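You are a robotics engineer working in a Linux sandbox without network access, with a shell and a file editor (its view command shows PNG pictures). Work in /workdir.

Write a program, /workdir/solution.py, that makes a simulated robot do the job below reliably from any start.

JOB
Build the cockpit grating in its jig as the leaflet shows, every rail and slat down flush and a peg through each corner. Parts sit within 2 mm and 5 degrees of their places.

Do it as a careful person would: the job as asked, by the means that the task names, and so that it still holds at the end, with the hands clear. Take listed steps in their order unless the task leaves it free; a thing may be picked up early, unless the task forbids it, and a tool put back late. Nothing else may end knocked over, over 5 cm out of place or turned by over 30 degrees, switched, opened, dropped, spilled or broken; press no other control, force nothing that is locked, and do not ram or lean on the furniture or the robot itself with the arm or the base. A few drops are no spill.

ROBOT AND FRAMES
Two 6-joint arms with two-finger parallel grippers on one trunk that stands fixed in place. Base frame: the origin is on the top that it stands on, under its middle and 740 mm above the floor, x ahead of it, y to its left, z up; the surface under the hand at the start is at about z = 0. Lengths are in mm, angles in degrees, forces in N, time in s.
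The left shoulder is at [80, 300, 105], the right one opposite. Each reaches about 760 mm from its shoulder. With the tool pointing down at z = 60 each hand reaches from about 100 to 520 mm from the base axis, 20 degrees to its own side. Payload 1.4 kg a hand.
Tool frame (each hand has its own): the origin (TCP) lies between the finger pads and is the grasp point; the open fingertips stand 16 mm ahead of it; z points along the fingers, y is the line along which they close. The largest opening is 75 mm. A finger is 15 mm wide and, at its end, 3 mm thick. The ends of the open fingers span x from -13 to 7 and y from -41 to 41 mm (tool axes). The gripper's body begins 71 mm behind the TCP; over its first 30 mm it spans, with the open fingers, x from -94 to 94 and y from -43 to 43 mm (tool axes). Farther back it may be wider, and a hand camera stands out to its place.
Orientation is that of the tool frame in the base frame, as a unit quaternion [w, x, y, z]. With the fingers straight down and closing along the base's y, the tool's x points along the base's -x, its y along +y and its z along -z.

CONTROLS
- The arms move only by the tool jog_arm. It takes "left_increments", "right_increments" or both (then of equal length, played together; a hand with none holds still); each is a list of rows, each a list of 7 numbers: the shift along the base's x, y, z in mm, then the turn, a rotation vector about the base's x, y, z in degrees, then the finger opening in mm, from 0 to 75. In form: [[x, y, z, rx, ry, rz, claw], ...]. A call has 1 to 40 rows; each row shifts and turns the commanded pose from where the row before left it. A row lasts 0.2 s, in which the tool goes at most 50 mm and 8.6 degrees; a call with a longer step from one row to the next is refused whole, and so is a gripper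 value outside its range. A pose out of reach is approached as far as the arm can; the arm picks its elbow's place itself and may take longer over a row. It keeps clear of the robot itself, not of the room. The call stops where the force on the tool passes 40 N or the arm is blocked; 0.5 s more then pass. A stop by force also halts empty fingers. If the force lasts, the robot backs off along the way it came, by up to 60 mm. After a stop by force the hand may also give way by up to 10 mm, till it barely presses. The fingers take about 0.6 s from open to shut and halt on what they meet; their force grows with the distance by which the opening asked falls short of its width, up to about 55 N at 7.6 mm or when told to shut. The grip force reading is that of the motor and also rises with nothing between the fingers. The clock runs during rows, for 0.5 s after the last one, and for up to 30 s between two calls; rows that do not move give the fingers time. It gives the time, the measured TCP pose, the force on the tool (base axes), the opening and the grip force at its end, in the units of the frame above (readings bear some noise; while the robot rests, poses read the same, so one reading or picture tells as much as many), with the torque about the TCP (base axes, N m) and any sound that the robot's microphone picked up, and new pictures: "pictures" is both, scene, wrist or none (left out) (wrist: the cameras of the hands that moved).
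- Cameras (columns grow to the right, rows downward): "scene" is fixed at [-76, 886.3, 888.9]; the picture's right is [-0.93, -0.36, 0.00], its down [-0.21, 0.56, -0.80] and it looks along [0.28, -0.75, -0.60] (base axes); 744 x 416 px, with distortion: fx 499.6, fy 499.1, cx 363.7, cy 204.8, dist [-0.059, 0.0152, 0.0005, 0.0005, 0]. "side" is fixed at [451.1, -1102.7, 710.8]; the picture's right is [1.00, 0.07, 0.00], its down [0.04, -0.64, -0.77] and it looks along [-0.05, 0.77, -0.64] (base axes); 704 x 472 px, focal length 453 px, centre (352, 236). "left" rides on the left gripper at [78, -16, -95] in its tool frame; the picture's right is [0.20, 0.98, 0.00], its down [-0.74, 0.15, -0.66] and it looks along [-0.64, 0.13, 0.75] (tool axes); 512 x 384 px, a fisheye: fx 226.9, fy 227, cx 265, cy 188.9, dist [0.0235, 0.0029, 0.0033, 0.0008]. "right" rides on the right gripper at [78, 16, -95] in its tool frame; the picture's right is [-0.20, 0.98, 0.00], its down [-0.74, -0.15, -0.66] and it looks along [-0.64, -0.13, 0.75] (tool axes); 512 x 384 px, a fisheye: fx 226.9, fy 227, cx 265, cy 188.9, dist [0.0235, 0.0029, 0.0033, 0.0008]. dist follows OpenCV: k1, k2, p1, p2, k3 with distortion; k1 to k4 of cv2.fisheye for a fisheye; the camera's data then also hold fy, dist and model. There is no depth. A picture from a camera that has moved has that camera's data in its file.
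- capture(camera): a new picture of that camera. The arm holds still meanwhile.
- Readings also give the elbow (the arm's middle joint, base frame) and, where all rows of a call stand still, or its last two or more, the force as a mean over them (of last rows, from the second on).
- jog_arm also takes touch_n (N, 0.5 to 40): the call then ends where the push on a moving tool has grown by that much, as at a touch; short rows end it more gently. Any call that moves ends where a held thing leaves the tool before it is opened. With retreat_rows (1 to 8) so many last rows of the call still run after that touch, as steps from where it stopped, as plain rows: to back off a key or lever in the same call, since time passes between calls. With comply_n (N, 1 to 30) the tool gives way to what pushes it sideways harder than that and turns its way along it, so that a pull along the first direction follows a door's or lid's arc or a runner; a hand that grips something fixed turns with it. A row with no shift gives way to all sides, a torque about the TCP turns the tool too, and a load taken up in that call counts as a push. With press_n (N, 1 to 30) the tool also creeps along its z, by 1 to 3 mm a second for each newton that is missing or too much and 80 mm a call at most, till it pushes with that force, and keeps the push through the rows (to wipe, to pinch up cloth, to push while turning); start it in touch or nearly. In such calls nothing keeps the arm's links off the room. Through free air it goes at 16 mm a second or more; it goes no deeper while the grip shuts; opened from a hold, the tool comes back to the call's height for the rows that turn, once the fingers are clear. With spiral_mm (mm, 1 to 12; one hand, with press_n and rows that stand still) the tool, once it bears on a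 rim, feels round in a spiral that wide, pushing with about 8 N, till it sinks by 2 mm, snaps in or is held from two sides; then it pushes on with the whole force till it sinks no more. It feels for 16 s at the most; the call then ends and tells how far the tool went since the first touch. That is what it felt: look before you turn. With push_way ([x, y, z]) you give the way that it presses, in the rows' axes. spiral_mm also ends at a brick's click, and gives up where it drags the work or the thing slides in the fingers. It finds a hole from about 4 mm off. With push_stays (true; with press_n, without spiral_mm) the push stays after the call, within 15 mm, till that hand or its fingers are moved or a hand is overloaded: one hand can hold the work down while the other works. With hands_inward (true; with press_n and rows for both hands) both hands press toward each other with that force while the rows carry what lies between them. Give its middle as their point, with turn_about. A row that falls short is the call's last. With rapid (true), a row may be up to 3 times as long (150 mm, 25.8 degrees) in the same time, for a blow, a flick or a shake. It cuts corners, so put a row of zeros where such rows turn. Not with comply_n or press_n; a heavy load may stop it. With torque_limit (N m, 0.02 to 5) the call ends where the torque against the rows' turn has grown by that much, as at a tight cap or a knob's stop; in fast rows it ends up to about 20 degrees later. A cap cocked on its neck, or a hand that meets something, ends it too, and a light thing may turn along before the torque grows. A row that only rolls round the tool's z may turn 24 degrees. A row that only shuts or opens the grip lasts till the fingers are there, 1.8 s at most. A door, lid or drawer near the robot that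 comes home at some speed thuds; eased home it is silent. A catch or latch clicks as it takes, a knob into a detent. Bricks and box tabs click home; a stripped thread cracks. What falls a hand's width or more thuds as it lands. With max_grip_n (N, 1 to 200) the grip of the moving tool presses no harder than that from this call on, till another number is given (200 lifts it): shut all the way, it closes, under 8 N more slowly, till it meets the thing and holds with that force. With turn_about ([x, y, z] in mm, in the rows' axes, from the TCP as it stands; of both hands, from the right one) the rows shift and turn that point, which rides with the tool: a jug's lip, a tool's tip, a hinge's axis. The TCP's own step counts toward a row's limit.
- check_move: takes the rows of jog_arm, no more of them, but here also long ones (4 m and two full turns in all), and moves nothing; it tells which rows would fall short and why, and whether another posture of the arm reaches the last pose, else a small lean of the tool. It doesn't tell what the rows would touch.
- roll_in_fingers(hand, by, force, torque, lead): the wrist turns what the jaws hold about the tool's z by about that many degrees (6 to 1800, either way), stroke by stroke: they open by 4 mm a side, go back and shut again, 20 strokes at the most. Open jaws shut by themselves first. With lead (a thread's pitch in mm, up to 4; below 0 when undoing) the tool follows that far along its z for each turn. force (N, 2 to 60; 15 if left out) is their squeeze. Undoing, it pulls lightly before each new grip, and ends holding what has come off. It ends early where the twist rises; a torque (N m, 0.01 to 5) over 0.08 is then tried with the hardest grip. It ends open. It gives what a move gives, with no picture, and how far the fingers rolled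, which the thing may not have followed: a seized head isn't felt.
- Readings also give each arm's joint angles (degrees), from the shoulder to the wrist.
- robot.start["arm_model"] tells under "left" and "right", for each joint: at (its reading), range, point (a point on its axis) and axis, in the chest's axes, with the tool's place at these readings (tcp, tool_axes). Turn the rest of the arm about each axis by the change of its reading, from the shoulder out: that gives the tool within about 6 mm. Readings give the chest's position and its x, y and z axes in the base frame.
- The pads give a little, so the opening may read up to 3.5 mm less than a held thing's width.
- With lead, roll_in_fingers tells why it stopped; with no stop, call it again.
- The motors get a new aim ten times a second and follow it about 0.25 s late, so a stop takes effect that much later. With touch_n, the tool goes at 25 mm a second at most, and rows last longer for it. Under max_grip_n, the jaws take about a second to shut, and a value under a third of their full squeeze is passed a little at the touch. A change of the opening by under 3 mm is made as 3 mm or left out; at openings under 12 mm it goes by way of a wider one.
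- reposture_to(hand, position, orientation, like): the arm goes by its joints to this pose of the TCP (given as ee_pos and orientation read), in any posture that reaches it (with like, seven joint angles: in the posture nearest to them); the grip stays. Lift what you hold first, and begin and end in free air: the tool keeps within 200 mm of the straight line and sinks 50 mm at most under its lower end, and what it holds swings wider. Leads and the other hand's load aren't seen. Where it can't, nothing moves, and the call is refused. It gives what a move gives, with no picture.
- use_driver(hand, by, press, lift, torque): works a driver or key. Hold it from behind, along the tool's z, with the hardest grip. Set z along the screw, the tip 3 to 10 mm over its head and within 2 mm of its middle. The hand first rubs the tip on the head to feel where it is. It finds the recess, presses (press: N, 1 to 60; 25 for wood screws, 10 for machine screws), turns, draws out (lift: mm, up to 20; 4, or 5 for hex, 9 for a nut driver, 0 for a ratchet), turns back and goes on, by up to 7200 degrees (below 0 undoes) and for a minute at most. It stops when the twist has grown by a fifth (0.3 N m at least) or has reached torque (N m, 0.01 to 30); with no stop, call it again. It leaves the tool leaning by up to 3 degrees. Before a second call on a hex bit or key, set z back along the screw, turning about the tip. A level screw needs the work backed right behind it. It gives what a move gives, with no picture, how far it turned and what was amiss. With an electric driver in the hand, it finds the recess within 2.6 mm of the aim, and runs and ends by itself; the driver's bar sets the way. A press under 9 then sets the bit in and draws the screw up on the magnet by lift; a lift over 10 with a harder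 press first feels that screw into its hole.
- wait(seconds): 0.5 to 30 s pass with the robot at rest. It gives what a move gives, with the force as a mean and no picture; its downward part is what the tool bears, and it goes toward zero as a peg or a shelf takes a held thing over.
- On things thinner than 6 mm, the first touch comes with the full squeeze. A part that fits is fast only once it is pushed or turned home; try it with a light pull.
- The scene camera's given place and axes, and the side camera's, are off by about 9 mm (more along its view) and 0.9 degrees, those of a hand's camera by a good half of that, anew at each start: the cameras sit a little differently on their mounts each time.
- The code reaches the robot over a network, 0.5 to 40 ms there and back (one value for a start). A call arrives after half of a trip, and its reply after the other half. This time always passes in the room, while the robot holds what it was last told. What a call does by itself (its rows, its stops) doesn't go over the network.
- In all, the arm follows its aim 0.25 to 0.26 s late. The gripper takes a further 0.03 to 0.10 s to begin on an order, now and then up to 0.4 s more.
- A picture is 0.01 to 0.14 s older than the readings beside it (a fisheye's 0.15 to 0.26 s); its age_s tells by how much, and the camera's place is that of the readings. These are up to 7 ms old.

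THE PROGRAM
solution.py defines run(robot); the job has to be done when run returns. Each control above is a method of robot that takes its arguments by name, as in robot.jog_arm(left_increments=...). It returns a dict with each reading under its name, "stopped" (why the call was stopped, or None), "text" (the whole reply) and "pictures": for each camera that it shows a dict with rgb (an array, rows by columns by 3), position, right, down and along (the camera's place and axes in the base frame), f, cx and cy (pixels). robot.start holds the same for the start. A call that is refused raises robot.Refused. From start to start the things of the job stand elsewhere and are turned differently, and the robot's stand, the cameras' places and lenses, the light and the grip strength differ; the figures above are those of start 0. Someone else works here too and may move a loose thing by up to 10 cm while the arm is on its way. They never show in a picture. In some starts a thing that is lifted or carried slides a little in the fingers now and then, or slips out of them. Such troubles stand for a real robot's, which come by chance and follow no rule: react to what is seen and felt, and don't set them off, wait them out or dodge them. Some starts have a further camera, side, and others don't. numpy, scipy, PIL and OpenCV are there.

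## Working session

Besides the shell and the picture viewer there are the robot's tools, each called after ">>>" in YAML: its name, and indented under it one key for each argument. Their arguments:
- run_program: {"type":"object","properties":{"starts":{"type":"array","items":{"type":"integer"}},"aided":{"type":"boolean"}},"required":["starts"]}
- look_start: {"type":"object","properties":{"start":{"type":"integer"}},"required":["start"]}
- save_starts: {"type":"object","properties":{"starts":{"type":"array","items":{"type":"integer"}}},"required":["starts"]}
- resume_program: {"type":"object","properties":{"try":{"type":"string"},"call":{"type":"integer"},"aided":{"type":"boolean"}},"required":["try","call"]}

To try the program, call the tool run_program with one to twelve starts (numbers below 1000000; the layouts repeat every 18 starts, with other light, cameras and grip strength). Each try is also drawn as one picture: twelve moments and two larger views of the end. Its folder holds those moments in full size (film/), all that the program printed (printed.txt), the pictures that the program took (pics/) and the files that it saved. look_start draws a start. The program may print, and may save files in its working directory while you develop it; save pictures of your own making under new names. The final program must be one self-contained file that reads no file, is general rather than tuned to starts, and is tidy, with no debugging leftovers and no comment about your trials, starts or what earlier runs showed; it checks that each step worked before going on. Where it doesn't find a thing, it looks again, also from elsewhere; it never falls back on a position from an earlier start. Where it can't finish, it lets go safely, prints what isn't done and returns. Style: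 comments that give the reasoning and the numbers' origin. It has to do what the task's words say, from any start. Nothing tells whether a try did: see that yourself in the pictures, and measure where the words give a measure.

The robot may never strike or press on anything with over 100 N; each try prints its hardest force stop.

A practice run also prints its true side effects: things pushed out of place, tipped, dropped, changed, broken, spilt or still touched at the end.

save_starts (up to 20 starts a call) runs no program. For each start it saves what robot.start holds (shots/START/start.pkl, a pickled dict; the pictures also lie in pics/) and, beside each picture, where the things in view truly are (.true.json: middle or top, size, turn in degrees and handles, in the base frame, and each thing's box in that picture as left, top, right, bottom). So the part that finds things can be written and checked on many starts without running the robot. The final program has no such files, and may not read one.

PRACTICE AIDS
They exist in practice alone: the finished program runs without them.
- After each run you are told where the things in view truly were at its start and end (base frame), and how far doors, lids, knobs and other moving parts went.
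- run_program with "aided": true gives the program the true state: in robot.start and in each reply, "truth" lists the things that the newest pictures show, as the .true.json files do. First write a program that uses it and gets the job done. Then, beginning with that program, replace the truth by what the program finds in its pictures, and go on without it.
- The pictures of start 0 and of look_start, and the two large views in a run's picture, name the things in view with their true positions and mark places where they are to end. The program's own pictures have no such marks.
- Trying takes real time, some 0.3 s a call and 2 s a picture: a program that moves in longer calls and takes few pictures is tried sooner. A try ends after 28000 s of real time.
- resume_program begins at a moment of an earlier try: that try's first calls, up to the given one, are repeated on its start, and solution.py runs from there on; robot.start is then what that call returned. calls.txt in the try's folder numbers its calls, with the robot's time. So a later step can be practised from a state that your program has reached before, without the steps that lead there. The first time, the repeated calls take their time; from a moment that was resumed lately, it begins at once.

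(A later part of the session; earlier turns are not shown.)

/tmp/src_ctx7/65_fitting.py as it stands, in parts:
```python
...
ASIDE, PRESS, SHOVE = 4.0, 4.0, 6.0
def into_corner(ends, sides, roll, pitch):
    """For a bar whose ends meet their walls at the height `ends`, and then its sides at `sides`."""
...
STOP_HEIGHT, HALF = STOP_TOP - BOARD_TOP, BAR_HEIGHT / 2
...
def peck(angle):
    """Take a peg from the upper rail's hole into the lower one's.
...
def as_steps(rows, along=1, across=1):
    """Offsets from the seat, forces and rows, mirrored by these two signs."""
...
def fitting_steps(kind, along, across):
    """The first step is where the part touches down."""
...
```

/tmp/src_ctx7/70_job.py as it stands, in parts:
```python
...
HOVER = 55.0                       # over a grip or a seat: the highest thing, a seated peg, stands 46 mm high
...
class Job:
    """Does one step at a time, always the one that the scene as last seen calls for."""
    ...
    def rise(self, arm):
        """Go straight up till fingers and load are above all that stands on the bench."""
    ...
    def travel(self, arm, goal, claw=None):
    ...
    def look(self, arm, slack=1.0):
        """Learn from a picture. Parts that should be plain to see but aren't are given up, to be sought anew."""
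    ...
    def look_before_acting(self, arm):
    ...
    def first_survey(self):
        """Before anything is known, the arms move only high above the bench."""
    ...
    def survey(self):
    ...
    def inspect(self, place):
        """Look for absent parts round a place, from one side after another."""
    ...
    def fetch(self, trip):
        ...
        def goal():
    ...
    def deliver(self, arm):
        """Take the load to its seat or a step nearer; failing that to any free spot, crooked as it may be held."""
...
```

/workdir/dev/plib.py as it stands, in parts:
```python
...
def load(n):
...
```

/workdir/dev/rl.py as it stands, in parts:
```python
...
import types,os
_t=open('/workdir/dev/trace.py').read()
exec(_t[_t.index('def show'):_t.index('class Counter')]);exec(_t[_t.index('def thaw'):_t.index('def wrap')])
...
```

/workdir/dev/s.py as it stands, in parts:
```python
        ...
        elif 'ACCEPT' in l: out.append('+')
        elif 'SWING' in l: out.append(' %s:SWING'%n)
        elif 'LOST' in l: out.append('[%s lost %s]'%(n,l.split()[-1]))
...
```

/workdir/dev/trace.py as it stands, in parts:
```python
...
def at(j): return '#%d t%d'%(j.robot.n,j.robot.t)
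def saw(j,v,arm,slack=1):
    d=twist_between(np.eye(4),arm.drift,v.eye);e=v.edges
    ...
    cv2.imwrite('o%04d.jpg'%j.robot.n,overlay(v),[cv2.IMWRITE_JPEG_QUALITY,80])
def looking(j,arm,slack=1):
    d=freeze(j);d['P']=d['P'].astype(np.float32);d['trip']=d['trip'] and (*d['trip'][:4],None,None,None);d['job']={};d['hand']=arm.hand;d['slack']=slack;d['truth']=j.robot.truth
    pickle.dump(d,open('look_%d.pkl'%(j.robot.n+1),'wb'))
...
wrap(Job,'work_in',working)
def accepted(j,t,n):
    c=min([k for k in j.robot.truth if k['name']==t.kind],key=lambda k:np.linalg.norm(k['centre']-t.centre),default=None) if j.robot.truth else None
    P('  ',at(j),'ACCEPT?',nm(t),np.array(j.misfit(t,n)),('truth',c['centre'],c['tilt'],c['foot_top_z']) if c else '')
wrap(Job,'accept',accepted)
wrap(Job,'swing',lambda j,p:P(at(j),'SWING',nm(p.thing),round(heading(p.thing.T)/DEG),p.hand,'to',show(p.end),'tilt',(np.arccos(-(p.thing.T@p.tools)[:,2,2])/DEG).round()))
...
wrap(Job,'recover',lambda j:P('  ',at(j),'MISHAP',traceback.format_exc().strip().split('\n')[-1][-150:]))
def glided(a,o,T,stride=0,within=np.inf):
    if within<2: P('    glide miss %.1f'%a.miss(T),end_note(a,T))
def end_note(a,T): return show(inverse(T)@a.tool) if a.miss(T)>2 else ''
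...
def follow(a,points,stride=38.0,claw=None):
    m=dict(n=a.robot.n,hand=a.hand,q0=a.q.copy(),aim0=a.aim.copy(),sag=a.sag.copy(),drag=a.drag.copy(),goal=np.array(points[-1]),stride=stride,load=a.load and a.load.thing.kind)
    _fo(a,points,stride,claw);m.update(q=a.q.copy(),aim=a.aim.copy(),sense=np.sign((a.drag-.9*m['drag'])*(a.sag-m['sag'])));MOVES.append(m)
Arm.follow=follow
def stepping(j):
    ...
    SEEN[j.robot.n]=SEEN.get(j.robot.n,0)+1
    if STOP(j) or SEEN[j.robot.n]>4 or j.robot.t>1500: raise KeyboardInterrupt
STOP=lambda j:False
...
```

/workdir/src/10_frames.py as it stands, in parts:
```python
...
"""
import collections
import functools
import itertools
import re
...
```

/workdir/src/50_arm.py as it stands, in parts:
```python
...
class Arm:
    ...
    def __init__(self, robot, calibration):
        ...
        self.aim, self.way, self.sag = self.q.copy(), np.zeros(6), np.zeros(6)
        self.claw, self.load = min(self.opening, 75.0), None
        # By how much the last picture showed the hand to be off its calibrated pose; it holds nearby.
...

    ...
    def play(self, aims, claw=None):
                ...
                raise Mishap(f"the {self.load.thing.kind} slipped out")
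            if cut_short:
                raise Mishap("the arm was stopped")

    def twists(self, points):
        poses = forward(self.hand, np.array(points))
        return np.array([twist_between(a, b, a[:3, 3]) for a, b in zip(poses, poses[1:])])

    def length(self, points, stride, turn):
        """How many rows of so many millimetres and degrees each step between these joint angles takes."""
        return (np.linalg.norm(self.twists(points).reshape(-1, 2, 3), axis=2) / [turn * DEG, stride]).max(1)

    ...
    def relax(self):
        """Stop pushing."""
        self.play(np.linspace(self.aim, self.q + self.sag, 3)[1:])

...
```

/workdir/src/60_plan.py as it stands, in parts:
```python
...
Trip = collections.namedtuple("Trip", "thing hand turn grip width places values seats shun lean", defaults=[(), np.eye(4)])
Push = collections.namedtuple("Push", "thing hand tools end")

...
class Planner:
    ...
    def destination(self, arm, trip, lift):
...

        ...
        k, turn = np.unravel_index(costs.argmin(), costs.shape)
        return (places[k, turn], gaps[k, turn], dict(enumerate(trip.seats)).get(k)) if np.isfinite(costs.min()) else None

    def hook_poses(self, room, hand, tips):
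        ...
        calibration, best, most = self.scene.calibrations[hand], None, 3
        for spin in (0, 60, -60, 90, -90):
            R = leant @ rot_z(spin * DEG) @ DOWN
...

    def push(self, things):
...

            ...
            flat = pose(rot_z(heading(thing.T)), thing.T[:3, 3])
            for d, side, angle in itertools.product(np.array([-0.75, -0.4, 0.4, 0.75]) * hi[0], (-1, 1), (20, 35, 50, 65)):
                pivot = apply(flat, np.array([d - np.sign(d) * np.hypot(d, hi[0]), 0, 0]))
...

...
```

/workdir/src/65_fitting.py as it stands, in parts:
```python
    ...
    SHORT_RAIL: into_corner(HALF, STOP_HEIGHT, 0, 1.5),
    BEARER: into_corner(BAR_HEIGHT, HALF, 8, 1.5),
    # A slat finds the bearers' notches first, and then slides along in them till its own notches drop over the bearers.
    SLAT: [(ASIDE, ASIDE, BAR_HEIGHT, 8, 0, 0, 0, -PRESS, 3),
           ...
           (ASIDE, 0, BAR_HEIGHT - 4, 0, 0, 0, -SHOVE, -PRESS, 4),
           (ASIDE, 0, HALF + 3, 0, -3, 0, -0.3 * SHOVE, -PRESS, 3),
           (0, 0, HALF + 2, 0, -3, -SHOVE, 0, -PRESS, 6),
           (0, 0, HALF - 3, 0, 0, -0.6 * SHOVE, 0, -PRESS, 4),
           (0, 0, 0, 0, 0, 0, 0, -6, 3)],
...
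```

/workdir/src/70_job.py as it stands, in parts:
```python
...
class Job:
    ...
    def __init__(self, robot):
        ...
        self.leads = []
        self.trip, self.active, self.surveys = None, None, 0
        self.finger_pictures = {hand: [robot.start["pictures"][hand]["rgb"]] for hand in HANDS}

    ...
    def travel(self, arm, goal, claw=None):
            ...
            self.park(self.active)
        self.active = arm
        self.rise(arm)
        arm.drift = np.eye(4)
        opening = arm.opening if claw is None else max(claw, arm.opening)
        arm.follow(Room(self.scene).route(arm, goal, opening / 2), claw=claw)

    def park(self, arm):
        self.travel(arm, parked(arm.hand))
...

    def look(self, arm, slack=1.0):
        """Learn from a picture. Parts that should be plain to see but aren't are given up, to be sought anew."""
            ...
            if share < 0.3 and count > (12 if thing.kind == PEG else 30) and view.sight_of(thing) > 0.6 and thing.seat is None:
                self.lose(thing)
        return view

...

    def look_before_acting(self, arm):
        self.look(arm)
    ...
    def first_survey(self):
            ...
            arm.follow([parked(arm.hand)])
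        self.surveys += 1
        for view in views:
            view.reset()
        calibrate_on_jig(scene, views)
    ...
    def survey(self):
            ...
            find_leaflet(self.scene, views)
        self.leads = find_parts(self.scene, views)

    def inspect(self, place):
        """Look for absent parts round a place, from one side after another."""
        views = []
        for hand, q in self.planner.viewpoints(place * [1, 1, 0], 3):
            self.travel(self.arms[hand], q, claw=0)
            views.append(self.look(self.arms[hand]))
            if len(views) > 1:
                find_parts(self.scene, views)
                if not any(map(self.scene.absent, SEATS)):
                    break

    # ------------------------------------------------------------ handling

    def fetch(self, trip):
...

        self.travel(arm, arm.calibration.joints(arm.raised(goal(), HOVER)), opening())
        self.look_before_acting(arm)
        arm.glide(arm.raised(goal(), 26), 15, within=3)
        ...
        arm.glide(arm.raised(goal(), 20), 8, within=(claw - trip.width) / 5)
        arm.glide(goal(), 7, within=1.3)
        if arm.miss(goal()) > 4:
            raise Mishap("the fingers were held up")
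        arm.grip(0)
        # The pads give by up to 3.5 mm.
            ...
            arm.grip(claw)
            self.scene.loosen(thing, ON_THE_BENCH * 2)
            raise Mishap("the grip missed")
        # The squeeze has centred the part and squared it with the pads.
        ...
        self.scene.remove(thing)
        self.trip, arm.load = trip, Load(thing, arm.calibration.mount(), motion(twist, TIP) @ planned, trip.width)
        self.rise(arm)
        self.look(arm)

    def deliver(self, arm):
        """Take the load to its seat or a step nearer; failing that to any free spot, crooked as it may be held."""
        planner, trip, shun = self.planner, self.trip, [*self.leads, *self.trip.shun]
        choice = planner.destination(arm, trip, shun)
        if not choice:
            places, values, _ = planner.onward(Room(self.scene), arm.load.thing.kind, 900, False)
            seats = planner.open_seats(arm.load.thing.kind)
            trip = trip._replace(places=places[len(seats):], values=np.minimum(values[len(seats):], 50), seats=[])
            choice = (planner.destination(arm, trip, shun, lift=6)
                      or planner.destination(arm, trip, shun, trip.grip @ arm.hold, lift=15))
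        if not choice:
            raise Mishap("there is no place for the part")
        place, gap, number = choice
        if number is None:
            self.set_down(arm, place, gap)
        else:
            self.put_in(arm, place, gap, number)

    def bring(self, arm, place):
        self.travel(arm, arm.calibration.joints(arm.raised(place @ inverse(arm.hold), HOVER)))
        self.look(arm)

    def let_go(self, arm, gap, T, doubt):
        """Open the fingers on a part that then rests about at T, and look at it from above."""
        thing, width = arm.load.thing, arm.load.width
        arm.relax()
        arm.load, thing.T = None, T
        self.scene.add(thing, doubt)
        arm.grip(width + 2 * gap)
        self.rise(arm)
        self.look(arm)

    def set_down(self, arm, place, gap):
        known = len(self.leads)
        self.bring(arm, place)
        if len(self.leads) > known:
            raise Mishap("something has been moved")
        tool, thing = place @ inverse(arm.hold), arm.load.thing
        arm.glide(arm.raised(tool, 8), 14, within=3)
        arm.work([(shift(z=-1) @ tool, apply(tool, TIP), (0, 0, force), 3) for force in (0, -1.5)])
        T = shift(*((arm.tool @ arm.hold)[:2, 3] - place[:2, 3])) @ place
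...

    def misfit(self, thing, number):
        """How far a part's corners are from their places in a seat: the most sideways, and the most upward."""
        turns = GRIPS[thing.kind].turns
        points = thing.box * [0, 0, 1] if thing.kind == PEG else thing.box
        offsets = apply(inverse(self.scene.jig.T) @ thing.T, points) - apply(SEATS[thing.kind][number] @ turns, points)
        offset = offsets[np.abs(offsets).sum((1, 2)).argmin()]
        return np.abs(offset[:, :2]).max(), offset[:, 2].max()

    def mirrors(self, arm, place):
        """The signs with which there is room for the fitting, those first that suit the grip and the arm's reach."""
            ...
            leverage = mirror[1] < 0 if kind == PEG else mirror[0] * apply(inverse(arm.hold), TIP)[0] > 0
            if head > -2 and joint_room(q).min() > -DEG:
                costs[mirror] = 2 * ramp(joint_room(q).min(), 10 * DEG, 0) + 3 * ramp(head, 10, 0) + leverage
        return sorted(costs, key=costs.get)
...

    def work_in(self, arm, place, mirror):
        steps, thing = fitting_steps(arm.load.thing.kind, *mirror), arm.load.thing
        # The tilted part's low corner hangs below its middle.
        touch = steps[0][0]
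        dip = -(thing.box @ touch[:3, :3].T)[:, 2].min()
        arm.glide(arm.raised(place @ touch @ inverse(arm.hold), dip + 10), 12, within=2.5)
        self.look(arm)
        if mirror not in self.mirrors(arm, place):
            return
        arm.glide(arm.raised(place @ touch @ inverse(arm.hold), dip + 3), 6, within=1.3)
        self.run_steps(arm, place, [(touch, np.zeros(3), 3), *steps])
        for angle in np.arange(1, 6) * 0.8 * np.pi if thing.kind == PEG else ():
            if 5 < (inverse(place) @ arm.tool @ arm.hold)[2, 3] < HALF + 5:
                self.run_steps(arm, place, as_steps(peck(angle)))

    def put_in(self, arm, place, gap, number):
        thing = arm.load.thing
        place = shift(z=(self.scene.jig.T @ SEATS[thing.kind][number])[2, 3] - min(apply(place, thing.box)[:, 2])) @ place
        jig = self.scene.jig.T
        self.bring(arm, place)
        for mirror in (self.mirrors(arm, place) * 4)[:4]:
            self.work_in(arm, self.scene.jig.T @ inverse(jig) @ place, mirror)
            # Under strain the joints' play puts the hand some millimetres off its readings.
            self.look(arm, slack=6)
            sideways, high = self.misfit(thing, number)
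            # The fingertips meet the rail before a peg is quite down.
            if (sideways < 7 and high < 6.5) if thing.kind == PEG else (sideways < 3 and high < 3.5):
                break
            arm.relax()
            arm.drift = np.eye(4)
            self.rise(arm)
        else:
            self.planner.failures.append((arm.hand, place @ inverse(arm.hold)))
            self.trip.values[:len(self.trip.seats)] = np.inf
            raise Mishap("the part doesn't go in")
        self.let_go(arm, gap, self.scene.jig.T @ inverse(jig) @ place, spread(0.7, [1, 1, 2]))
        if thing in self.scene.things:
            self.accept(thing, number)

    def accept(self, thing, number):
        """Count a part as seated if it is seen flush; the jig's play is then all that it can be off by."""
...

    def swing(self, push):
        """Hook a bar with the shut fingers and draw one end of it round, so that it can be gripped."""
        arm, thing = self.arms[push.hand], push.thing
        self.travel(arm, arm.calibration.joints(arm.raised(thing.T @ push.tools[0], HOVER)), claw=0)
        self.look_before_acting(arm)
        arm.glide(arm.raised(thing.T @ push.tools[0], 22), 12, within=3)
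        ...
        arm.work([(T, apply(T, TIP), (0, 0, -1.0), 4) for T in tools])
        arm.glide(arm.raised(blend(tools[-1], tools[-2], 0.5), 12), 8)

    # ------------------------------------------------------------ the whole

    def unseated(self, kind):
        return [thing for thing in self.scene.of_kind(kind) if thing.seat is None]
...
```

```bash
cd /workdir && cat > dev/t45.py <<'E'
exec(open('/workdir/dev/top.py').read().split("if __name__")[0])
np.set_printoptions(precision=1,suppress=True,linewidth=200)
j,d=job(last('027_start6'));t,=j.unseated(SLAT);room=Room(j.scene,t);cal=j.scene.calibrations['right']
print(cal.values[:6]/DEG,cal.values[8:11])
for r in (700,715,730,745,760):
    tip=np.r_[ARM_BASE['right'][:2]+r*unit(np.array([659,-315.])),13]
    leant=rot_z(np.arctan2(-315,659))@rot_y(-np.arange(20,76)*DEG);o=[]
    for spin in (0,30,60,90,-30,-60,-90):
        R=leant@rot_z(spin*DEG)@DOWN;tools=pose(R,tip-R@TIP);q=cal.joints(tools);ok=cal.spare(q)>3*DEG
        k=ok.argmax();o.append('%d:%s'%(spin,'%d/%.0f'%(20+k,room.headroom('right',q[k],tools[k],0.)) if ok.any() else '-'))
    print(r,*o)
print(j.scene.bench[:,0].max())
for n in (60,9999):
    j,d=job(last('027_start3',n));j.planner.failures=[]
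    t=min(j.unseated(SHORT_RAIL),key=lambda t:t.centre[0]);print(nm(t),show(t.T));G=GRIPS[t.kind];o=j.planner.origins(t,G.turns)
    for h,_,g in np.argwhere(np.isfinite(o)):
        T=t.T@G.poses[g];print('  ',HANDS[h],'%.1f'%o[h,0,g],apply(G.poses[g],TIP),(j.scene.calibrations[HANDS[h]].joints(T)/DEG).round())
E
python dev/t45.py | head -60; grep -n "FETCH\|MISHAP\|!!\|SWING" runs/027_start3/out.txt | sed -n 1,40p | cut -c1-170 | tail -14
```

```text
[-0.2  0.8  0.   0.9  1.5  4.8] [ 5.8  3.8 -2.3]
700 0:53/8 30:52/-84 60:49/-101 90:44/-109 -30:52/26 -60:49/-7 -90:44/-21
715 0:57/-2 30:56/-85 60:53/-118 90:48/-123 -30:56/-12 -60:53/-28 -90:48/-38
730 0:61/-11 30:60/-101 60:57/-138 90:52/-143 -30:60/-34 -60:57/-59 -90:52/-57
745 0:66/-23 30:65/-117 60:61/-165 90:57/-163 -30:65/-58 -60:62/-84 -90:57/-76
760 0:71/-35 30:70/-86 60:67/-185 90:62/-181 -30:70/-86 -60:67/-107 -90:63/-98
806.0
sr(197,-324) [197.0 -324.4 -0.1|-0.0 0.0 -91.8]
   left 1.2 [-60.6   0.    5. ] [-74.  57. -45. -41.  -9. -16.]
   left 1.4 [-61.4   0.   10. ] [-74.  57. -46. -40. -10. -16.]
   left 1.7 [-61.8   0.   13. ] [-74.  57. -46. -40. -10. -16.]
   left 2.6 [-62.    0.   15.5] [-74.  57. -47. -39. -10. -16.]
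   left 1.1 [-58.    0.    5.2] [-74.  48. -24. -60. -12. -15.]
   left 1.3 [-16.    0.    5.2] [-75.  62. -50. -49. -11. -14.]
   left 1.3 [-59.4   0.   10.2] [-73.  47. -25. -60. -12. -15.]
   left 1.5 [-17.4   0.   10.2] [-75.  61. -50. -48. -11. -14.]
   left 1.5 [-60.3   0.   13.2] [-73.  47. -25. -59. -12. -15.]
   left 1.7 [-18.3   0.   13.2] [-75.  61. -50. -48. -11. -14.]
   left 2.4 [-61.    0.   15.7] [-73.  47. -25. -59. -12. -15.]
   left 2.2 [-19.    0.   15.7] [-75.  61. -50. -47. -11. -14.]
   left 1.2 [-55.6   0.    5.3] [-73.  44. -13. -73. -14. -14.]
   left 0.8 [-13.6   0.    5.3] [-74.  54. -33. -65. -13. -13.]
   left 1.4 [-57.9   0.   10.3] [-73.  43. -13. -72. -14. -14.]
   left 0.9 [-15.9   0.   10.3] [-74.  53. -32. -64. -13. -13.]
   left 1.6 [-59.3   0.   13.3] [-73.  42. -13. -72. -14. -14.]
   left 1.2 [-17.3   0.   13.3] [-74.  53. -32. -64. -13. -13.]
   left 2.5 [-60.2   0.   15.8] [-73.  42. -13. -72. -14. -15.]
   left 1.6 [-18.2   0.   15.8] [-74.  52. -32. -64. -13. -13.]
   right 1.2 [-81.9   0.    4.8] [-20. -18.  60. -34.  20. -72.]
   right 1.0 [-39.9   0.    4.8] [-34. -12.  56. -32.  17. -58.]
   right 0.2 [2.1 0.  4.8] [-45.  -4.  51. -31.  15. -47.]
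   right 0.6 [44.1  0.   4.8] [-53.   3.  44. -29.  13. -39.]
   right 1.2 [-76.4   0.    9.8] [-22. -18.  59. -32.  20. -70.]
   right 1.1 [-34.4   0.    9.8] [-36. -11.  55. -30.  17. -56.]
   right 0.3 [7.6 0.  9.8] [-46.  -4.  49. -29.  15. -46.]
   right 0.8 [49.6  0.   9.8] [-54.   3.  42. -28.  13. -38.]
   right 1.4 [-73.2   0.   12.8] [-23. -18.  58. -31.  19. -69.]
   right 0.9 [-31.2   0.   12.8] [-37. -11.  54. -29.  17. -55.]
   right 0.6 [10.8  0.  12.8] [-47.  -4.  48. -28.  15. -45.]
   right 1.0 [52.8  0.  12.8] [-54.   3.  41. -27.  13. -38.]
   right 2.3 [-70.7   0.   15.3] [-24. -18.  58. -30.  19. -68.]
   right 1.6 [-28.7   0.   15.3] [-37. -11.  53. -29.  17. -55.]
   right 1.4 [13.3  0.  15.3] [-47.  -4.  47. -28.  14. -45.]
   right 1.9 [55.3  0.  15.3] [-55.   3.  40. -26.  12. -37.]
   right 0.9 [-75.7   0.    4.5] [-12. -24.  60. -33.  11. -82.]
   right 0.9 [-33.7   0.    4.5] [-27. -19.  57. -32.  10. -66.]
   right 0.1 [8.3 0.  4.5] [-39. -13.  53. -32.   8. -54.]
   right 0.5 [50.3  0.   4.5] [-49.  -6.  47. -33.   7. -44.]
   right 1.1 [-72.2   0.    9.5] [-13. -24.  59. -31.  11. -80.]
   right 1.1 [-30.2   0.    9.5] [-28. -19.  56. -31.  10. -65.]
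   right 0.2 [11.8  0.   9.5] [-40. -13.  51. -31.   8. -53.]
   right 0.7 [53.8  0.   9.5] [-49.  -6.  46. -31.   7. -44.]
   right 1.3 [-69.9   0.   12.5] [-14. -24.  58. -30.  11. -79.]
   right 0.9 [-27.9   0.   12.5] [-29. -19.  55. -30.  10. -64.]
   right 0.5 [14.1  0.  12.5] [-41. -13.  51. -30.   8. -52.]
   right 0.9 [56.1  0.  12.5] [-50.  -6.  45. -31.   7. -43.]
   right 2.2 [-68.2   0.   15. ] [-15. -24.  57. -29.  11. -79.]
   right 1.7 [-26.2   0.   15. ] [-30. -19.  55. -29.   9. -64.]
   right 1.3 [15.8  0.  15. ] [-41. -13.  50. -30.   8. -52.]
   right 1.8 [57.8  0.  15. ] [-50.  -6.  44. -30.   7. -43.]
93:#159 t335 FETCH cp(107,-414) right tip [-4.   0.  19.2] tilt 0 askew 0 spots 250 q [-51. -26.  54. -27.   0.  51.]
94:   !! 160 None | ["right hand out of reach, approached as far as the arm can: row 2 (row 2: the arm would meet the robot's body; short by 3.0 mm and 6.0 degrees)"]
95:   #160 t346 MISHAP <run_path>.Mishap: the arm was stopped
96:#160 t346 FETCH cp(107,-414) right tip [-4.   0.  19.2] tilt 0 askew 0 spots 250 q [-51. -26.  54. -27.   0.  51.]
97:   !! 161 None | ["right hand out of reach, approached as far as the arm can: row 2 (row 2: the arm would meet the robot's body; short by 3.0 mm and 6.0 degrees)"]
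98:   #161 t359 MISHAP <run_path>.Mishap: the arm was stopped
99:#161 t359 FETCH cp(107,-414) right tip [-4.   0.  19.2] tilt 0 askew 0 spots 250 q [-51. -26.  54. -27.   0.  51.]
100:   !! 162 None | ["right hand out of reach, approached as far as the arm can: row 2 (row 2: the arm would meet the robot's body; short by 3.0 mm and 6.0 degrees)"]
101:   #162 t371 MISHAP <run_path>.Mishap: the arm was stopped
102:#162 t371 FETCH cp(107,-414) right tip [-4.   0.  19.2] tilt 0 askew 0 spots 250 q [-51. -26.  54. -27.   0.  51.]
103:   !! 163 None | ["right hand out of reach, approached as far as the arm can: row 2 (row 2: the arm would meet the robot's body; short by 3.0 mm and 6.0 degrees)"]
104:   #163 t384 MISHAP <run_path>.Mishap: the arm was stopped
105:#163 t384 FETCH cp(107,-414) right tip [-4.   0.  19.2] tilt 0 askew 0 spots 250 q [-51. -26.  54. -27.   0.  51.]
106:   !! 164 None | ["right hand out of reach, approached as far as the arm can: row 2 (row 2: the arm would meet the robot's body; short by 3.0 mm and 6.0 degrees)"]Traceback (most recent call last):
  File "/workdir/dev/t45.py", line 17, in <module>
    T=t.T@G.poses[g];print('  ',HANDS[h],'%.1f'%o[h,0,g],apply(G.poses[g],TIP),(j.scene.calibrations[HANDS[h]].joints(T)/DEG).round())
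                     ~~~~~^^^^^^^^^^^^^^^^^^^^^^^^^^^^^^^^^^^^^^^^^^^^^^^^^^^^^^^^^^^^^^^^^^^^^^^^^^^^^^^^^^^^^^^^^^^^^^^^^^^^^^^^^^^^
BrokenPipeError: [Errno 32] Broken pipe
```

```bash
cd /workdir && python - <<'E'
s=open('src/70_job.py').read()
def sub(a,b):
    global s
    assert s.count(a)==1,(s.count(a),a);s=s.replace(a,b)
def between(a,b,new):
    global s
    i=s.index(a);k=s.index(b,i);s=s[:i]+new+s[k:]
sub('''        self.trip, self.active, self.surveys = None, None, 0
''','''        # The trip under way, and the tool pose at which its part was taken.
        self.trip, self.origin = None, None
        self.active, self.goal = None, None
        self.surveys, self.setbacks = 0, 0
        # Whether the bench was surveyed since a part went missing, and the grating checked since it was last touched.
        self.searched, self.checked = False, True
''')
sub('''        self.active = arm
        self.rise(arm)
''','''        self.active, self.goal = arm, arm.calibration.tool(goal)
        self.rise(arm)
''')
sub('''route(arm, goal, opening / 2), claw=claw)

''','''route(arm, goal, opening / 2, self.planner.rng), claw=claw)

    def hover(self, arm, tool, claw=None):
        """Go to a little above a tool pose."""
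        try:
            self.travel(arm, arm.calibration.joints(arm.raised(tool, HOVER)), claw)
        finally:
            self.goal = tool

''')
between('    def look(self','    def look_before_acting','''    def look(self, arm, slack=1.0, tries=1):
        """Learn from a picture. Parts that should be plain to see but aren't are given up, to be sought anew."""
        view = arm.view()
        if not (self.scene.observe(view, arm.load, tries, slack) or self.scene.observe(view, arm.load, 4, 3 * slack)):
            view.reset()
        arm.drift = view.T @ inverse(arm.calibration.camera(arm.q, arm.way))
        for thing in self.scene.of_kind(*SEATS):
            if thing.seat is None and view.lacks(thing):
                self.lose(thing)
        return view

    def lose(self, thing):
        if thing in self.scene.things:
            self.scene.remove(thing)
        self.leads.append(thing.centre)
        self.searched = False

    def look_round(self, place, count, tries=1):
        """Views of a place from one side after another."""
        for hand, q in self.planner.viewpoints(place, count):
            self.travel(self.arms[hand], q, claw=0)
            yield self.look(self.arms[hand], tries=tries)

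''')
sub('''        self.surveys += 1
        for view in views:
            self.scene.observe(view, tries=2)''','''        self.surveys, self.searched = self.surveys + 1, True
        for view in views:
            self.scene.observe(view, tries=2)''')
sub('self.leads = find_parts(self.scene, views)','self.leads = find_parts(self.scene, views, fallen=self.setbacks > 0)')
between('    def inspect(self','    # ------------------------------------------------------------ handling','''    def inspect(self, place):
        """Look for absent parts round a place."""
        views = []
        for view in self.look_round(place * [1, 1, 0], 3):
            views.append(view)
            if len(views) > 1:
                find_parts(self.scene, views, fallen=len(views) > 2)
                if not any(map(self.scene.absent, SEATS)):
                    break

''')
sub('''        self.travel(arm, arm.calibration.joints(arm.raised(goal(), HOVER)), opening())
        self.look_before_acting(arm)''','''        self.hover(arm, goal(), opening())
        # It may have been nudged since it was last seen.
        self.scene.loosen(thing, ON_THE_BENCH / 2)
        self.look_before_acting(arm)''')
sub('''        arm.glide(goal(), 7, within=1.3)
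        if arm.miss(goal()) > 4:
            raise Mishap("the fingers were held up")
''','''        arm.glide(goal(), 7, within=2, corrections=2)
        if arm.miss(goal()) > 5:
            raise Mishap("the fingers were held up")
''')
sub('''            self.scene.loosen(thing, ON_THE_BENCH * 2)
            raise''','''            self.lose(thing)
            raise''')
sub('''        self.trip, arm.load = trip, Load(thing, arm.calibration.mount(), motion(twist, TIP) @ planned, trip.width)
''','''        self.trip, self.origin = trip, arm.tool
        arm.load = Load(thing, arm.calibration.mount(), motion(twist, TIP) @ planned, trip.width)
''')
between('    def deliver(self','    def misfit(self','''    def deliver(self, arm):
        """Take the load to its seat or a step nearer; failing that to any free spot, crooked as it may be held."""
        planner, trip = self.planner, self.trip._replace(shun=(*self.leads, *self.trip.shun))
        choice = planner.destination(arm, trip, 2 if trip.seats else 8)
        if not choice:
            places, values, _ = planner.onward(Room(self.scene), arm.load.thing.kind, 900, False)
            seats = len(planner.open_seats(arm.load.thing.kind))
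            trip = trip._replace(places=places[seats:], values=np.minimum(values[seats:], 50), seats=[])
            choice = (planner.destination(arm, trip, 8)
                      or planner.destination(arm, trip._replace(lean=trip.lean @ trip.grip @ arm.hold), 15))
        if not choice:
            self.put_back(arm)
        elif choice.seat is None:
            self.set_down(arm, choice.place, choice.gap)
        else:
            self.put_in(arm, *choice)

    def put_back(self, arm):
        self.planner.failures.append((arm.hand, self.origin))
        self.set_down(arm, self.origin @ arm.hold, 4)

    def bring(self, arm, place):
        self.hover(arm, place @ inverse(arm.hold))
        self.look(arm)

    def let_go(self, arm, gap, T, doubt):
        """Open the fingers on a part that then rests about at T, and look at it from above."""
        thing, width = arm.load.thing, arm.load.width
        arm.load, thing.T = None, T
        self.scene.add(thing, doubt)
        arm.relax()
        arm.grip(width + 2 * gap)
        if abs(arm.tool[2, 1]) > 0.5:
            # One finger lies under the part.
            arm.glide(arm.tool @ shift(z=-30), 8)
        self.rise(arm)
        return self.look(arm)

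    def set_down(self, arm, place, gap):
        known, thing = len(self.leads), arm.load.thing
        self.bring(arm, place)
        if len(self.leads) > known:
            raise Mishap("something has been moved")
        tool = place @ inverse(arm.hold)
        arm.glide(arm.raised(tool, 8), 14, within=3)
        arm.work([(shift(z=-1) @ tool, apply(tool, TIP), (0, 0, force), 3) for force in (0, -1.5)])
        self.let_go(arm, gap, shift(*((arm.tool @ arm.hold)[:2, 3] - place[:2, 3])) @ place, ON_THE_BENCH)
        # What was let go at a slant has fallen some way or other.
        if abs(place[2, 2]) < 0.999 and thing in self.scene.things:
            self.lose(thing)

    # ------------------------------------------------------------ seating

''')
between('    def misfit(self','    def mirrors(self','''    def misfit(self, thing, number):
        """By how much a part's corners, or the ends of a peg's axis, are off their places in a seat."""
        points = thing.box * [0, 0, 1] if thing.kind == PEG else thing.box
        seats = SEATS[thing.kind][number] @ GRIPS[thing.kind].turns
        offsets = apply(inverse(self.scene.jig.T) @ thing.T, points) - apply(seats, points)
        return offsets[np.abs(offsets).sum((1, 2)).argmin()]

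''')
sub('''            if head > -2 and joint_room(q).min() > -DEG:
                costs[mirror] = 2 * ramp(joint_room(q).min(), 10 * DEG, 0) + 3 * ramp(head, 10, 0) + leverage''','''            spare = arm.calibration.spare(q).min()
            if head > -2 and spare > -DEG:
                costs[mirror] = 2 * ramp(spare, 10 * DEG, 0) + 3 * ramp(head, 10, 0) + leverage''')
between('    def work_in(self','    def swing(self','''    def work_in(self, arm, place, mirror):
        steps, thing = fitting_steps(arm.load.thing.kind, *mirror), arm.load.thing
        # The tilted part's low corner hangs below its middle.
        touch = steps[0][0]
        dip = -(thing.box @ touch[:3, :3].T)[:, 2].min()
        arm.glide(arm.raised(place @ touch @ inverse(arm.hold), dip + 10), 12, within=2.5)
        self.look(arm)
        if mirror not in self.mirrors(arm, place):
            return
        arm.glide(arm.raised(place @ touch @ inverse(arm.hold), dip + 3), 6, within=1.3)
        self.run_steps(arm, place, [(touch, np.zeros(3), 3), *steps])
        for angle in np.arange(1, 6) * 0.8 * np.pi if thing.kind == PEG else ():
            if 5 < (inverse(place) @ arm.tool @ arm.hold)[2, 3] < HALF + 5:
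                self.run_steps(arm, place, as_steps(peck(angle)))

    def put_in(self, arm, place, gap, number):
        thing, seat = arm.load.thing, inverse(self.scene.jig.T) @ place
        seat[2, 3] += BOARD_TOP - apply(seat, thing.box)[:, 2].min()
        self.bring(arm, self.scene.jig.T @ seat)
        self.checked = False
        for mirror in (self.mirrors(arm, self.scene.jig.T @ seat) * 3)[:3]:
            self.work_in(arm, self.scene.jig.T @ seat, mirror)
            # Under strain the joints' play puts the hand some millimetres off its readings.
            self.look(arm, slack=6)
            # A bar with one end on an edge has its middle at least 3.2 mm up. The fingertips
            # may meet the rail before a peg is quite down.
            x, y, z = self.misfit(thing, number).mean(0)
            if np.hypot(x, y) < 9 and z < (6.5 if thing.kind == PEG else 2.6):
                view = self.let_go(arm, gap, self.scene.jig.T @ seat, spread(0.7, [1, 1, 2]))
                if not self.accept(thing, number, [view]):
                    self.review({thing: number})
                return
            arm.relax()
            arm.drift = np.eye(4)
            self.rise(arm)
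        # It is to be set down and gripped afresh.
        self.trip.values[:len(self.trip.seats)] = np.inf
        self.setbacks += 0.5
        raise Mishap("the part doesn't go in")

    def accept(self, thing, number, views):
        """Count a part as seated if it is seen flush; the jig's play is then all that it can be off by."""
        offsets = self.misfit(thing, number)
        shares, counts = np.array([view.agreement(thing) for view in views]).reshape(-1, 2).T
        seen = thing in self.scene.things and shares @ counts / (counts.sum() + 3) > 0.4
        if not (seen and np.abs(offsets[:, :2]).max() < 3 and offsets[:, 2].max() < 1.8):
            return False
        seats = self.scene.jig.T @ SEATS[thing.kind][number] @ GRIPS[thing.kind].turns
        thing.T, thing.seat = seats[np.abs((seats - thing.T) * [50, 50, 50, 1]).sum((1, 2)).argmin()], number
        self.scene.tie(thing, self.scene.jig, spread([0.05, 0.05, 0.15], [0.3, 0.3, 0.1]))
        return True

    def review(self, seats):
        """Measure these parts in their seats afresh and press home what stands proud. Returns those that still do."""
        for pressing in (False, True, True):
            for thing, number in seats.items():
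                if pressing:
                    self.press(thing, number)
                if thing in self.scene.things:
                    self.scene.loosen(thing, spread([0.7, 0.7, 0.2], [0.4, 0.4, 2.5]))
            middle = np.mean([thing.centre for thing in seats], axis=0)
            views = list(self.look_round(middle, 2 + (len(seats) > 4), tries=3))
            seats = {thing: number for thing, number in seats.items()
                     if not self.accept(thing, number, views) and thing in self.scene.things}
            if not seats:
                break
        return list(seats)

    def press(self, thing, number):
        """Press on a peg, or on the full wood near a bar's higher end, with the shut fingers."""
        if np.abs(self.misfit(thing, number)[:, :2]).max() > 5:
            return
        tops = np.array([[0, 0, 0], [0, 0, PEG_LENGTH]] if thing.kind == PEG
                        else [[x * 1.5 * PITCH, 10 - thing.shape.hi[1], BAR_HEIGHT] for x in (-1, 1)])
        top = max(apply(thing.T, tops), key=lambda point: point[2])
        for hand in sorted(HANDS, key=lambda hand: np.linalg.norm(top - ARM_BASE[hand])):
            tools = self.planner.hook_poses(Room(self.scene), hand, top[None] + [0, 0, 5])
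            if tools is not None:
                arm = self.arms[hand]
                self.hover(arm, tools[0], claw=0)
                self.look(arm)
                arm.glide(tools[0], 10, within=1.5)
                arm.work([(shift(z=-5) @ tools[0], top, (0, 0, force), 4) for force in (0, -12, -12, 0)])
                return

    def check_grating(self):
        """Work on one part can lift another. What stays up is taken out again, unless later parts lie on it."""
        seated = [thing for thing in self.scene.things if thing.seat is not None]
        self.proud = self.review({thing: thing.seat for thing in seated}) if seated else []
        self.checked = True
        for thing in self.proud:
            if thing.kind == max((other.kind for other in seated), key=list(SEATS).index):
                thing.seat = None

    # ------------------------------------------------------------ the whole

''')
sub('''        self.travel(arm, arm.calibration.joints(arm.raised(thing.T @ push.tools[0], HOVER)), claw=0)
''','''        self.hover(arm, thing.T @ push.tools[0], claw=0)
''')
sub('''        arm.glide(arm.raised(blend(tools[-1], tools[-2], 0.5), 12), 8)

    # ------------------------------------------------------------ the whole

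''','''        arm.glide(arm.raised(blend(tools[-1], tools[-2], 0.5), 12), 8)

''')
sub('''        self.searched, self.checked = False, True
''','''        self.searched, self.checked = False, True
        self.proud = []
''')
s=s[:s.index('    def unseated(self')]+'''    def unseated(self, *kinds):
        return [thing for thing in self.scene.of_kind(*kinds) if thing.seat is None]

    def plans(self, kind):
        """Ways to bring one part of this kind nearer to its seat, the plainest first; None for those that fail."""
        planner, things = self.planner, self.unseated(kind)
        # What lies loose on the jig is in the way of all else.
        for thing in filter(self.scene.on_jig, self.unseated(*SEATS)):
            yield planner.trip([thing], seating=thing.kind == kind) or planner.righting([thing])
        if things:
            yield planner.trip(things) or planner.righting(things)
            yield planner.trip(things, 12 * DEG, seating=False) or planner.righting(things, 12 * DEG)
            yield planner.push(things) if kind != PEG else None
            yield planner.clearing(things)
            yield planner.trip(things, 22 * DEG, seating=False)

    def advance(self, kind):
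        plan = next(filter(None, self.plans(kind)), None)
        if isinstance(plan, Trip):
            self.fetch(plan)
        elif plan:
            self.swing(plan)
        else:
            # No way is left: the parts may be other than they seemed.
            self.setbacks += 1
            for thing in self.unseated(kind):
                self.lose(thing)
            self.searched = False

    def step(self):
        """Do what is next. False when all is done or nothing more can be."""
        absent = any(map(self.scene.absent, SEATS))
        kind = next(filter(self.planner.open_seats, SEATS), None)
        if not self.scene.jig:
            self.first_survey()
            return self.surveys < 3 or self.scene.jig
        if self.active and self.active.load:
            self.deliver(self.active)
        elif self.leads:
            place = self.leads.pop()
            if absent:
                self.inspect(place)
        elif self.setbacks > 6:
            return False
        elif absent and not self.searched:
            self.survey()
        elif not self.checked and (not kind or self.setbacks > self.setbacks_checked):
            self.setbacks_checked = self.setbacks
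            self.check_grating()
        elif kind:
            self.advance(kind)
        else:
            return False
        return True

    def recover(self):
        """After a mishap: note a dropped part, back off from a stop, and keep the next plan from repeating the move."""
        arm = self.active
        if arm and arm.load and arm.opening < arm.load.width - 5:
            arm.load.thing.T = arm.tool @ arm.hold
            self.lose(arm.load.thing)
            arm.load = None
        elif arm and not self.leads:
            self.planner.failures.append((arm.hand, self.goal))
        if arm:
            with contextlib.suppress(Mishap):
                arm.back_off()

    def attempt(self, action, *arguments):
        try:
            return action(*arguments)
        except (Mishap, self.robot.Refused):
            self.recover()
            return True

    def run(self):
        # The job takes about 50 steps when nothing goes wrong.
        for _ in range(200):
            if not self.attempt(self.step):
                break
        for _ in range(4):
            if self.active:
                self.attempt(self.put_back if self.active.load else self.park, self.active)
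        left = [f"{len(self.planner.open_seats(kind))} x {kind} to fit" for kind in SEATS if self.planner.open_seats(kind)]
        left += [f"a {thing.kind} isn't seen to be flush" for thing in self.proud if thing.seat is not None]
        print("Not done: " + ", ".join(left) if left else "The grating is built.")


def run(robot):
    Job(robot).run()
'''
sub('self.surveys, self.setbacks = 0, 0','self.surveys, self.setbacks, self.setbacks_checked = 0, 0, 0')
open('src/70_job.py','w').write(s)

def subf(f,a,b,n=1):
    s=open(f).read();assert s.count(a)>=1,(f,a);open(f,'w').write(s.replace(a,b,n))
subf('src/10_frames.py','import collections\n','import collections\nimport contextlib\n')
f='src/50_arm.py'
subf(f,'''            if cut_short:
                raise Mishap("the arm was stopped")
''','''            if cut_short:
                self.retreat = chain[max(0, first + np.abs(chunk - self.q).max(1).argmin() - 2)]
                raise Mishap("the arm was stopped")

    def back_off(self):
        """After a stop, go back a little along the way that led to it."""
        retreat, self.retreat = self.retreat, None
        if retreat is not None:
            self.follow([retreat], 12)
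''')
subf(f,'''        self.claw, self.load = min(self.opening, 75.0), None''','''        self.claw, self.load, self.retreat = min(self.opening, 75.0), None, None''')
subf(f,'self.q + self.sag, 3)','self.q + self.lift(self.q), 3)')
f='src/60_plan.py'
subf(f,'Push = collections','Destination = collections.namedtuple("Destination", "place gap seat")\nPush = collections')
subf(f,'''        return (places[k, turn], gaps[k, turn], dict(enumerate(trip.seats)).get(k)) if np.isfinite(costs.min()) else None''','''        best = Destination(places[k, turn], gaps[k, turn], dict(enumerate(trip.seats)).get(k))
        return best if np.isfinite(costs.min()) else None''')
subf(f,'for spin in (0, 60, -60, 90, -90):','for spin in (0, 15, -15, 30, -30, 60, -60, 90, -90):')
subf(f,'np.array([-0.75, -0.4, 0.4, 0.75])','np.array([-0.9, -0.7, -0.4, 0.4, 0.7, 0.9])')
f='src/65_fitting.py'
subf(f,'''    BEARER: into_corner(BAR_HEIGHT, HALF, 8, 1.5),
''','''    # A bearer's body finds its way between the short rails while it hangs free; then its tongues seek the pockets.
    BEARER: [(ASIDE, 6.5, BAR_HEIGHT - 1, 0, -3, 0, 0, 0, 2),
             (0, 6.5, BAR_HEIGHT - 1, 0, -3, -4, 0, 0, 4),
             (0, 6.5, HALF + 4, 0, 0, -3, 0, -1, 5),
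             (0, 6, HALF + 1, 11, 0, 0, 0, -6, 5),
             (0, 0, HALF, 11, 0, 0, -8, -6, 6),
             (0, 0, HALF - 3, 0, 0, 0, -8, -6, 5),
             (0, 0, 0, 0, 0, 0, -0.4 * SHOVE, -6, 3)],
''')
subf(f,'''           (ASIDE, 0, HALF + 3, 0, -3, 0, -0.3 * SHOVE, -PRESS, 3),
           (0, 0, HALF + 2, 0, -3, -SHOVE, 0, -PRESS, 6),
           (0, 0, HALF - 3, 0, 0, -0.6 * SHOVE, 0, -PRESS, 4),''','''           (ASIDE, 0, HALF + 4.5, 0, -5.5, 0, -0.3 * SHOVE, -2.5, 4),
           (0, 0, HALF + 4, 0, -5.5, -SHOVE, 0, -2.5, 6),
           (0, 0, HALF - 3, 0, 0, -0.6 * SHOVE, 0, -PRESS, 5),''')
f='dev/trace.py'
subf(f,'drag=a.drag.copy(),','');subf(f,''',sense=np.sign((a.drag-.9*m['drag'])*(a.sag-m['sag']))''','')
subf(f,'def saw(j,v,arm,slack=1):','def saw(j,v,arm,slack=1,tries=1):');subf(f,'def looking(j,arm,slack=1):','def looking(j,arm,slack=1,tries=1):')
subf(f,"d['trip'] and (*d['trip'][:4],None,None,None)","d['trip'] and (*d['trip'][:4],None,None,None)")
subf(f,'def accepted(j,t,n):','def accepted(j,ok,t,n,views):\n    if ok and j._was is not None: return')
subf(f,"'ACCEPT?',nm(t),np.array(j.misfit(t,n)),","'ACCEPT' if ok else 'REJECT',nm(t),j._mis,['%.2f/%d'%v.agreement(t) for v in views],")
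subf(f,"wrap(Job,'accept',accepted)","""def accepting(j,t,n,views): o=j.misfit(t,n);j._mis=np.array([abs(o[:,:2]).max(),o[:,2].max()]);j._was=t.seat;views[1:] and P('      review',nm(t),j._mis,['%.2f/%d'%v.agreement(t) for v in views])
wrap(Job,'accept',accepting,accepted)
wrap(Job,'press',lambda j,t,n:P('  ',at(j),'PRESS',nm(t)))
wrap(Job,'check_grating',lambda j:P(at(j),'CHECK'))
wrap(Job,'put_back',lambda j,a:P(at(j),'PUTBACK'))
wrap(Load,'learn',lambda l,v,c:traceback.extract_stack()[-3].name=='follow_slide' and P('    SLIDE',show(inverse(l.grasp)@inverse(v.T)@l.thing.T)))""")
subf(f,'def glided(a,o,T,stride=0,within=np.inf):\n    if within<2:','def glided(a,o,T,stride=0,within=np.inf,corrections=3):\n    if within<2.1:')
subf(f,'j.robot.t>1500','j.robot.t>TMAX');subf(f,'SEEN={}','SEEN={};TMAX=1900');subf(f,'SEEN[j.robot.n]>4','SEEN[j.robot.n]>25')
f='dev/s.py'
subf(f,"        elif 'SWING' in l","        elif 'REJECT' in l: out.append('[%s rej %s]'%(n,l.split()[3]))\n        elif 'PRESS' in l: out.append('P')\n        elif 'CHECK' in l: out.append(' %s:CHECK'%n)\n        elif 'PUTBACK' in l: out.append('B')\n        elif 'SLIDE' in l: out.append('~')\n        elif 'SWING' in l")
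open('dev/z.py','w').write('')
E
cat dev/mock.py | head -70; cat dev/t18.py | head -5
```

```text
"""Offline stand-in for the robot: kinematics with friction, crude grasping, ray-cast pictures. Only for catching logic errors."""
import sys,os,pickle,numpy as np,cv2,json,time
sys.path.insert(0,'/workdir/dev')
import layouts
G={}
exec(compile(open('/workdir/solution.py').read(),'solution.py','exec'),G)
globals().update({k:v for k,v in G.items() if not k.startswith('__')})
from scipy.spatial.transform import Rotation as Rot
class Mock:
    class Refused(Exception): pass
    def __init__(s,n,seed=0,aided=False):
        s.rng=rng=np.random.default_rng(seed+n);s.st=pickle.load(open(f'/workdir/shots/{n%18}/start.pkl','rb'));s.aided=aided
        th,s.bench=pickle.load(open(f'/workdir/dev/world_{n%18}.pkl','rb'));s.things=[Thing(k,T) for k,T in th]
        if n==7: s.things.append(Thing(PEG,shift(740,-413)))
        for t in s.things:
            if t.kind==LEAFLET: t.T=pose(rot_z(heading(t.T)),t.T[:3,3]*[1,1,0])@LEAFLET_LEAN
        s.cal={h:Calibration(h) for h in HANDS}
        for c in s.cal.values(): c.values=Calibration.USUAL+rng.normal(size=27)*Calibration.SPREAD*.6
        s.q={h:read_joints(s.st,h) for h in HANDS};s.cmd={h:forward(h,s.q[h]) for h in HANDS};s.way={h:np.zeros(6) for h in HANDS}
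        s.open={h:75. for h in HANDS};s.held={h:None for h in HANDS};s.t=0;s.calls=0;s.pics=0;s.warn=set();s.pin=None
        s.start=s.reply();s.start['pictures']=dict(s.st['pictures'])
        for h in HANDS: s.start['pictures'][h]=s.render(h)
    def tool(s,h): return s.cal[h].tool(s.q[h],s.way[h])
    def reply(s,text=''):
        o={'stopped':None,'text':text,'time_s':round(s.t,1),'pictures':{}}
        for h in HANDS:
            q=s.q[h];T=forward(h,q);x,y,z,w=Rot.from_matrix(T[:3,:3]).as_quat()
            a=q/DEG*READ_SIGN[h]+[0,0,90,90,90,0]
            o.update({h+'_ee_pos':list(T[:3,3].round(1)),h+'_orientation':list(np.round([w,x,y,z],3)),h+'_joint angles':list(np.insert(a,2,0).round(1)),
                      h+'_grip_width':round(s.open[h],1),h+'_contact_force':[0,0,0],h+'_mean force':[0,0,0],h+'_moment':[0,0,0],h+'_finger_force':50. if s.held[h] else 0.})
        if s.aided: o['truth']=[{'name':t.kind,'centre':list(t.centre.round()),'yaw':round(heading(t.T)/DEG),'tilt':0,'foot_top_z':[t.T[2,3],0]} for t in s.things if t.kind in (*BARS,PEG)]
        return o
    def render(s,name):
        p=dict(s.st['pictures'][name]);lens=Lens(p);H,W=p['rgb'].shape[:2]
        T=s.cal[name].camera(s.q[name],s.way[name]) if name in HANDS else pose(np.array([p['right'],p['down'],p['along']]).T,p['position'])
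        v,u=np.indices((H,W));rays=lens.rays(np.stack([u,v],-1).reshape(-1,2)+s.rng.uniform(-.3,.3,(H*W,2)))@T[:3,:3].T
        d,c,o=cast(s.things,T[:3,3],rays);im=PALETTE[c];at=T[:3,3]+rays*d[:,None]
        im[(o<0)&((at[:,:2]<s.bench.min(0)-8)|(at[:,:2]>s.bench.max(0)+8)).any(1)]=70;im=im.reshape(H,W,3).astype(np.float32)
        if name in HANDS: im[cv2.erode(gripper_mask(lens,s.cal[name].mount(),s.open[name],(H,W)).astype(np.uint8),np.ones((3,3)))>0]=30
        p['rgb']=(cv2.GaussianBlur(im,(0,0),.9)+s.rng.normal(size=im.shape)*1.5).clip(0,255).astype(np.uint8);s.pics+=1
        return p
    def capture(s,camera):
        s.calls+=1;return {'pictures':{camera:s.render(camera)},'text':'','stopped':None,**({'truth':s.reply()['truth']} if s.aided else {})}
    def wait(s,seconds): s.calls+=1;s.t+=seconds;return s.reply()
    def low(s,h,q):
        T=s.cal[h].tool(q,s.way[h]);pts=apply(T,[[0,s.open[h]/2+1,16],[0,-s.open[h]/2-1,16]]);d=pts[:,2].min()
        jig=[t for t in s.things if t.kind==JIG][0]
        if s.held[h]:
            t,g=s.held[h];c=apply(T@g,t.middle);b=apply(T@g,t.shape.skin())[:,2].min()
            d=min(d,b-(BOARD_TOP if jig.distance(np.array([[*c[:2],5]]))[0]<0 else 0))
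        elif s.open[h]<10:
            p=pts.mean(0)
            for t in s.things:
                if t.kind!=LEAFLET and t.distance(p[None])[0]<0: d=min(d,p[2]-t.T[2,3]-t.shape.hi[2])
        return d
    def jog_arm(s,left_increments=None,right_increments=None,pictures=None,**kw):
        s.calls+=1;text=''
        for h,rows in (('left',left_increments),('right',right_increments)):
            if rows is None: continue
            json.dumps(rows);assert 1<=len(rows)<=40
            for r in rows:
                if np.linalg.norm(r[:3])>50 or np.linalg.norm(r[3:6])>8.6 or not 0<=r[6]<=75: raise s.Refused(str(r))
            for r in rows:
                s.t+=.2;C=s.cmd[h]=pose(rot_about(np.array(r[3:6])*DEG)@s.cmd[h][:3,:3],s.cmd[h][:3,3]+r[:3])
                aim=solve_joints(h,C)
                if np.isnan(aim).any() or (aim<JOINT_MIN-.03).any() or (aim>JOINT_MAX+.03).any():
                    text='hand out of reach';print('MOCK out of reach',None if aim is None else aim/DEG);s.cmd[h]=forward(h,s.q[h]);break
                f=np.array([.18,.65,.42,.3,.28,.25])*DEG*s.rng.uniform(.8,1.2,6);q=np.clip(s.q[h],aim-f,aim+f)
                if s.pin is not None: q=s.pin
                d=s.low(h,q)
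exec(open('/workdir/dev/lib.py').read())
def world(n):
    th,b=pickle.load(open(f'/workdir/dev/world_{n}.pkl','rb'));s=Scene();s.bench=b
    for k,T in th: s.add(Thing(k,T),spread(.1,.3))
    return s
```

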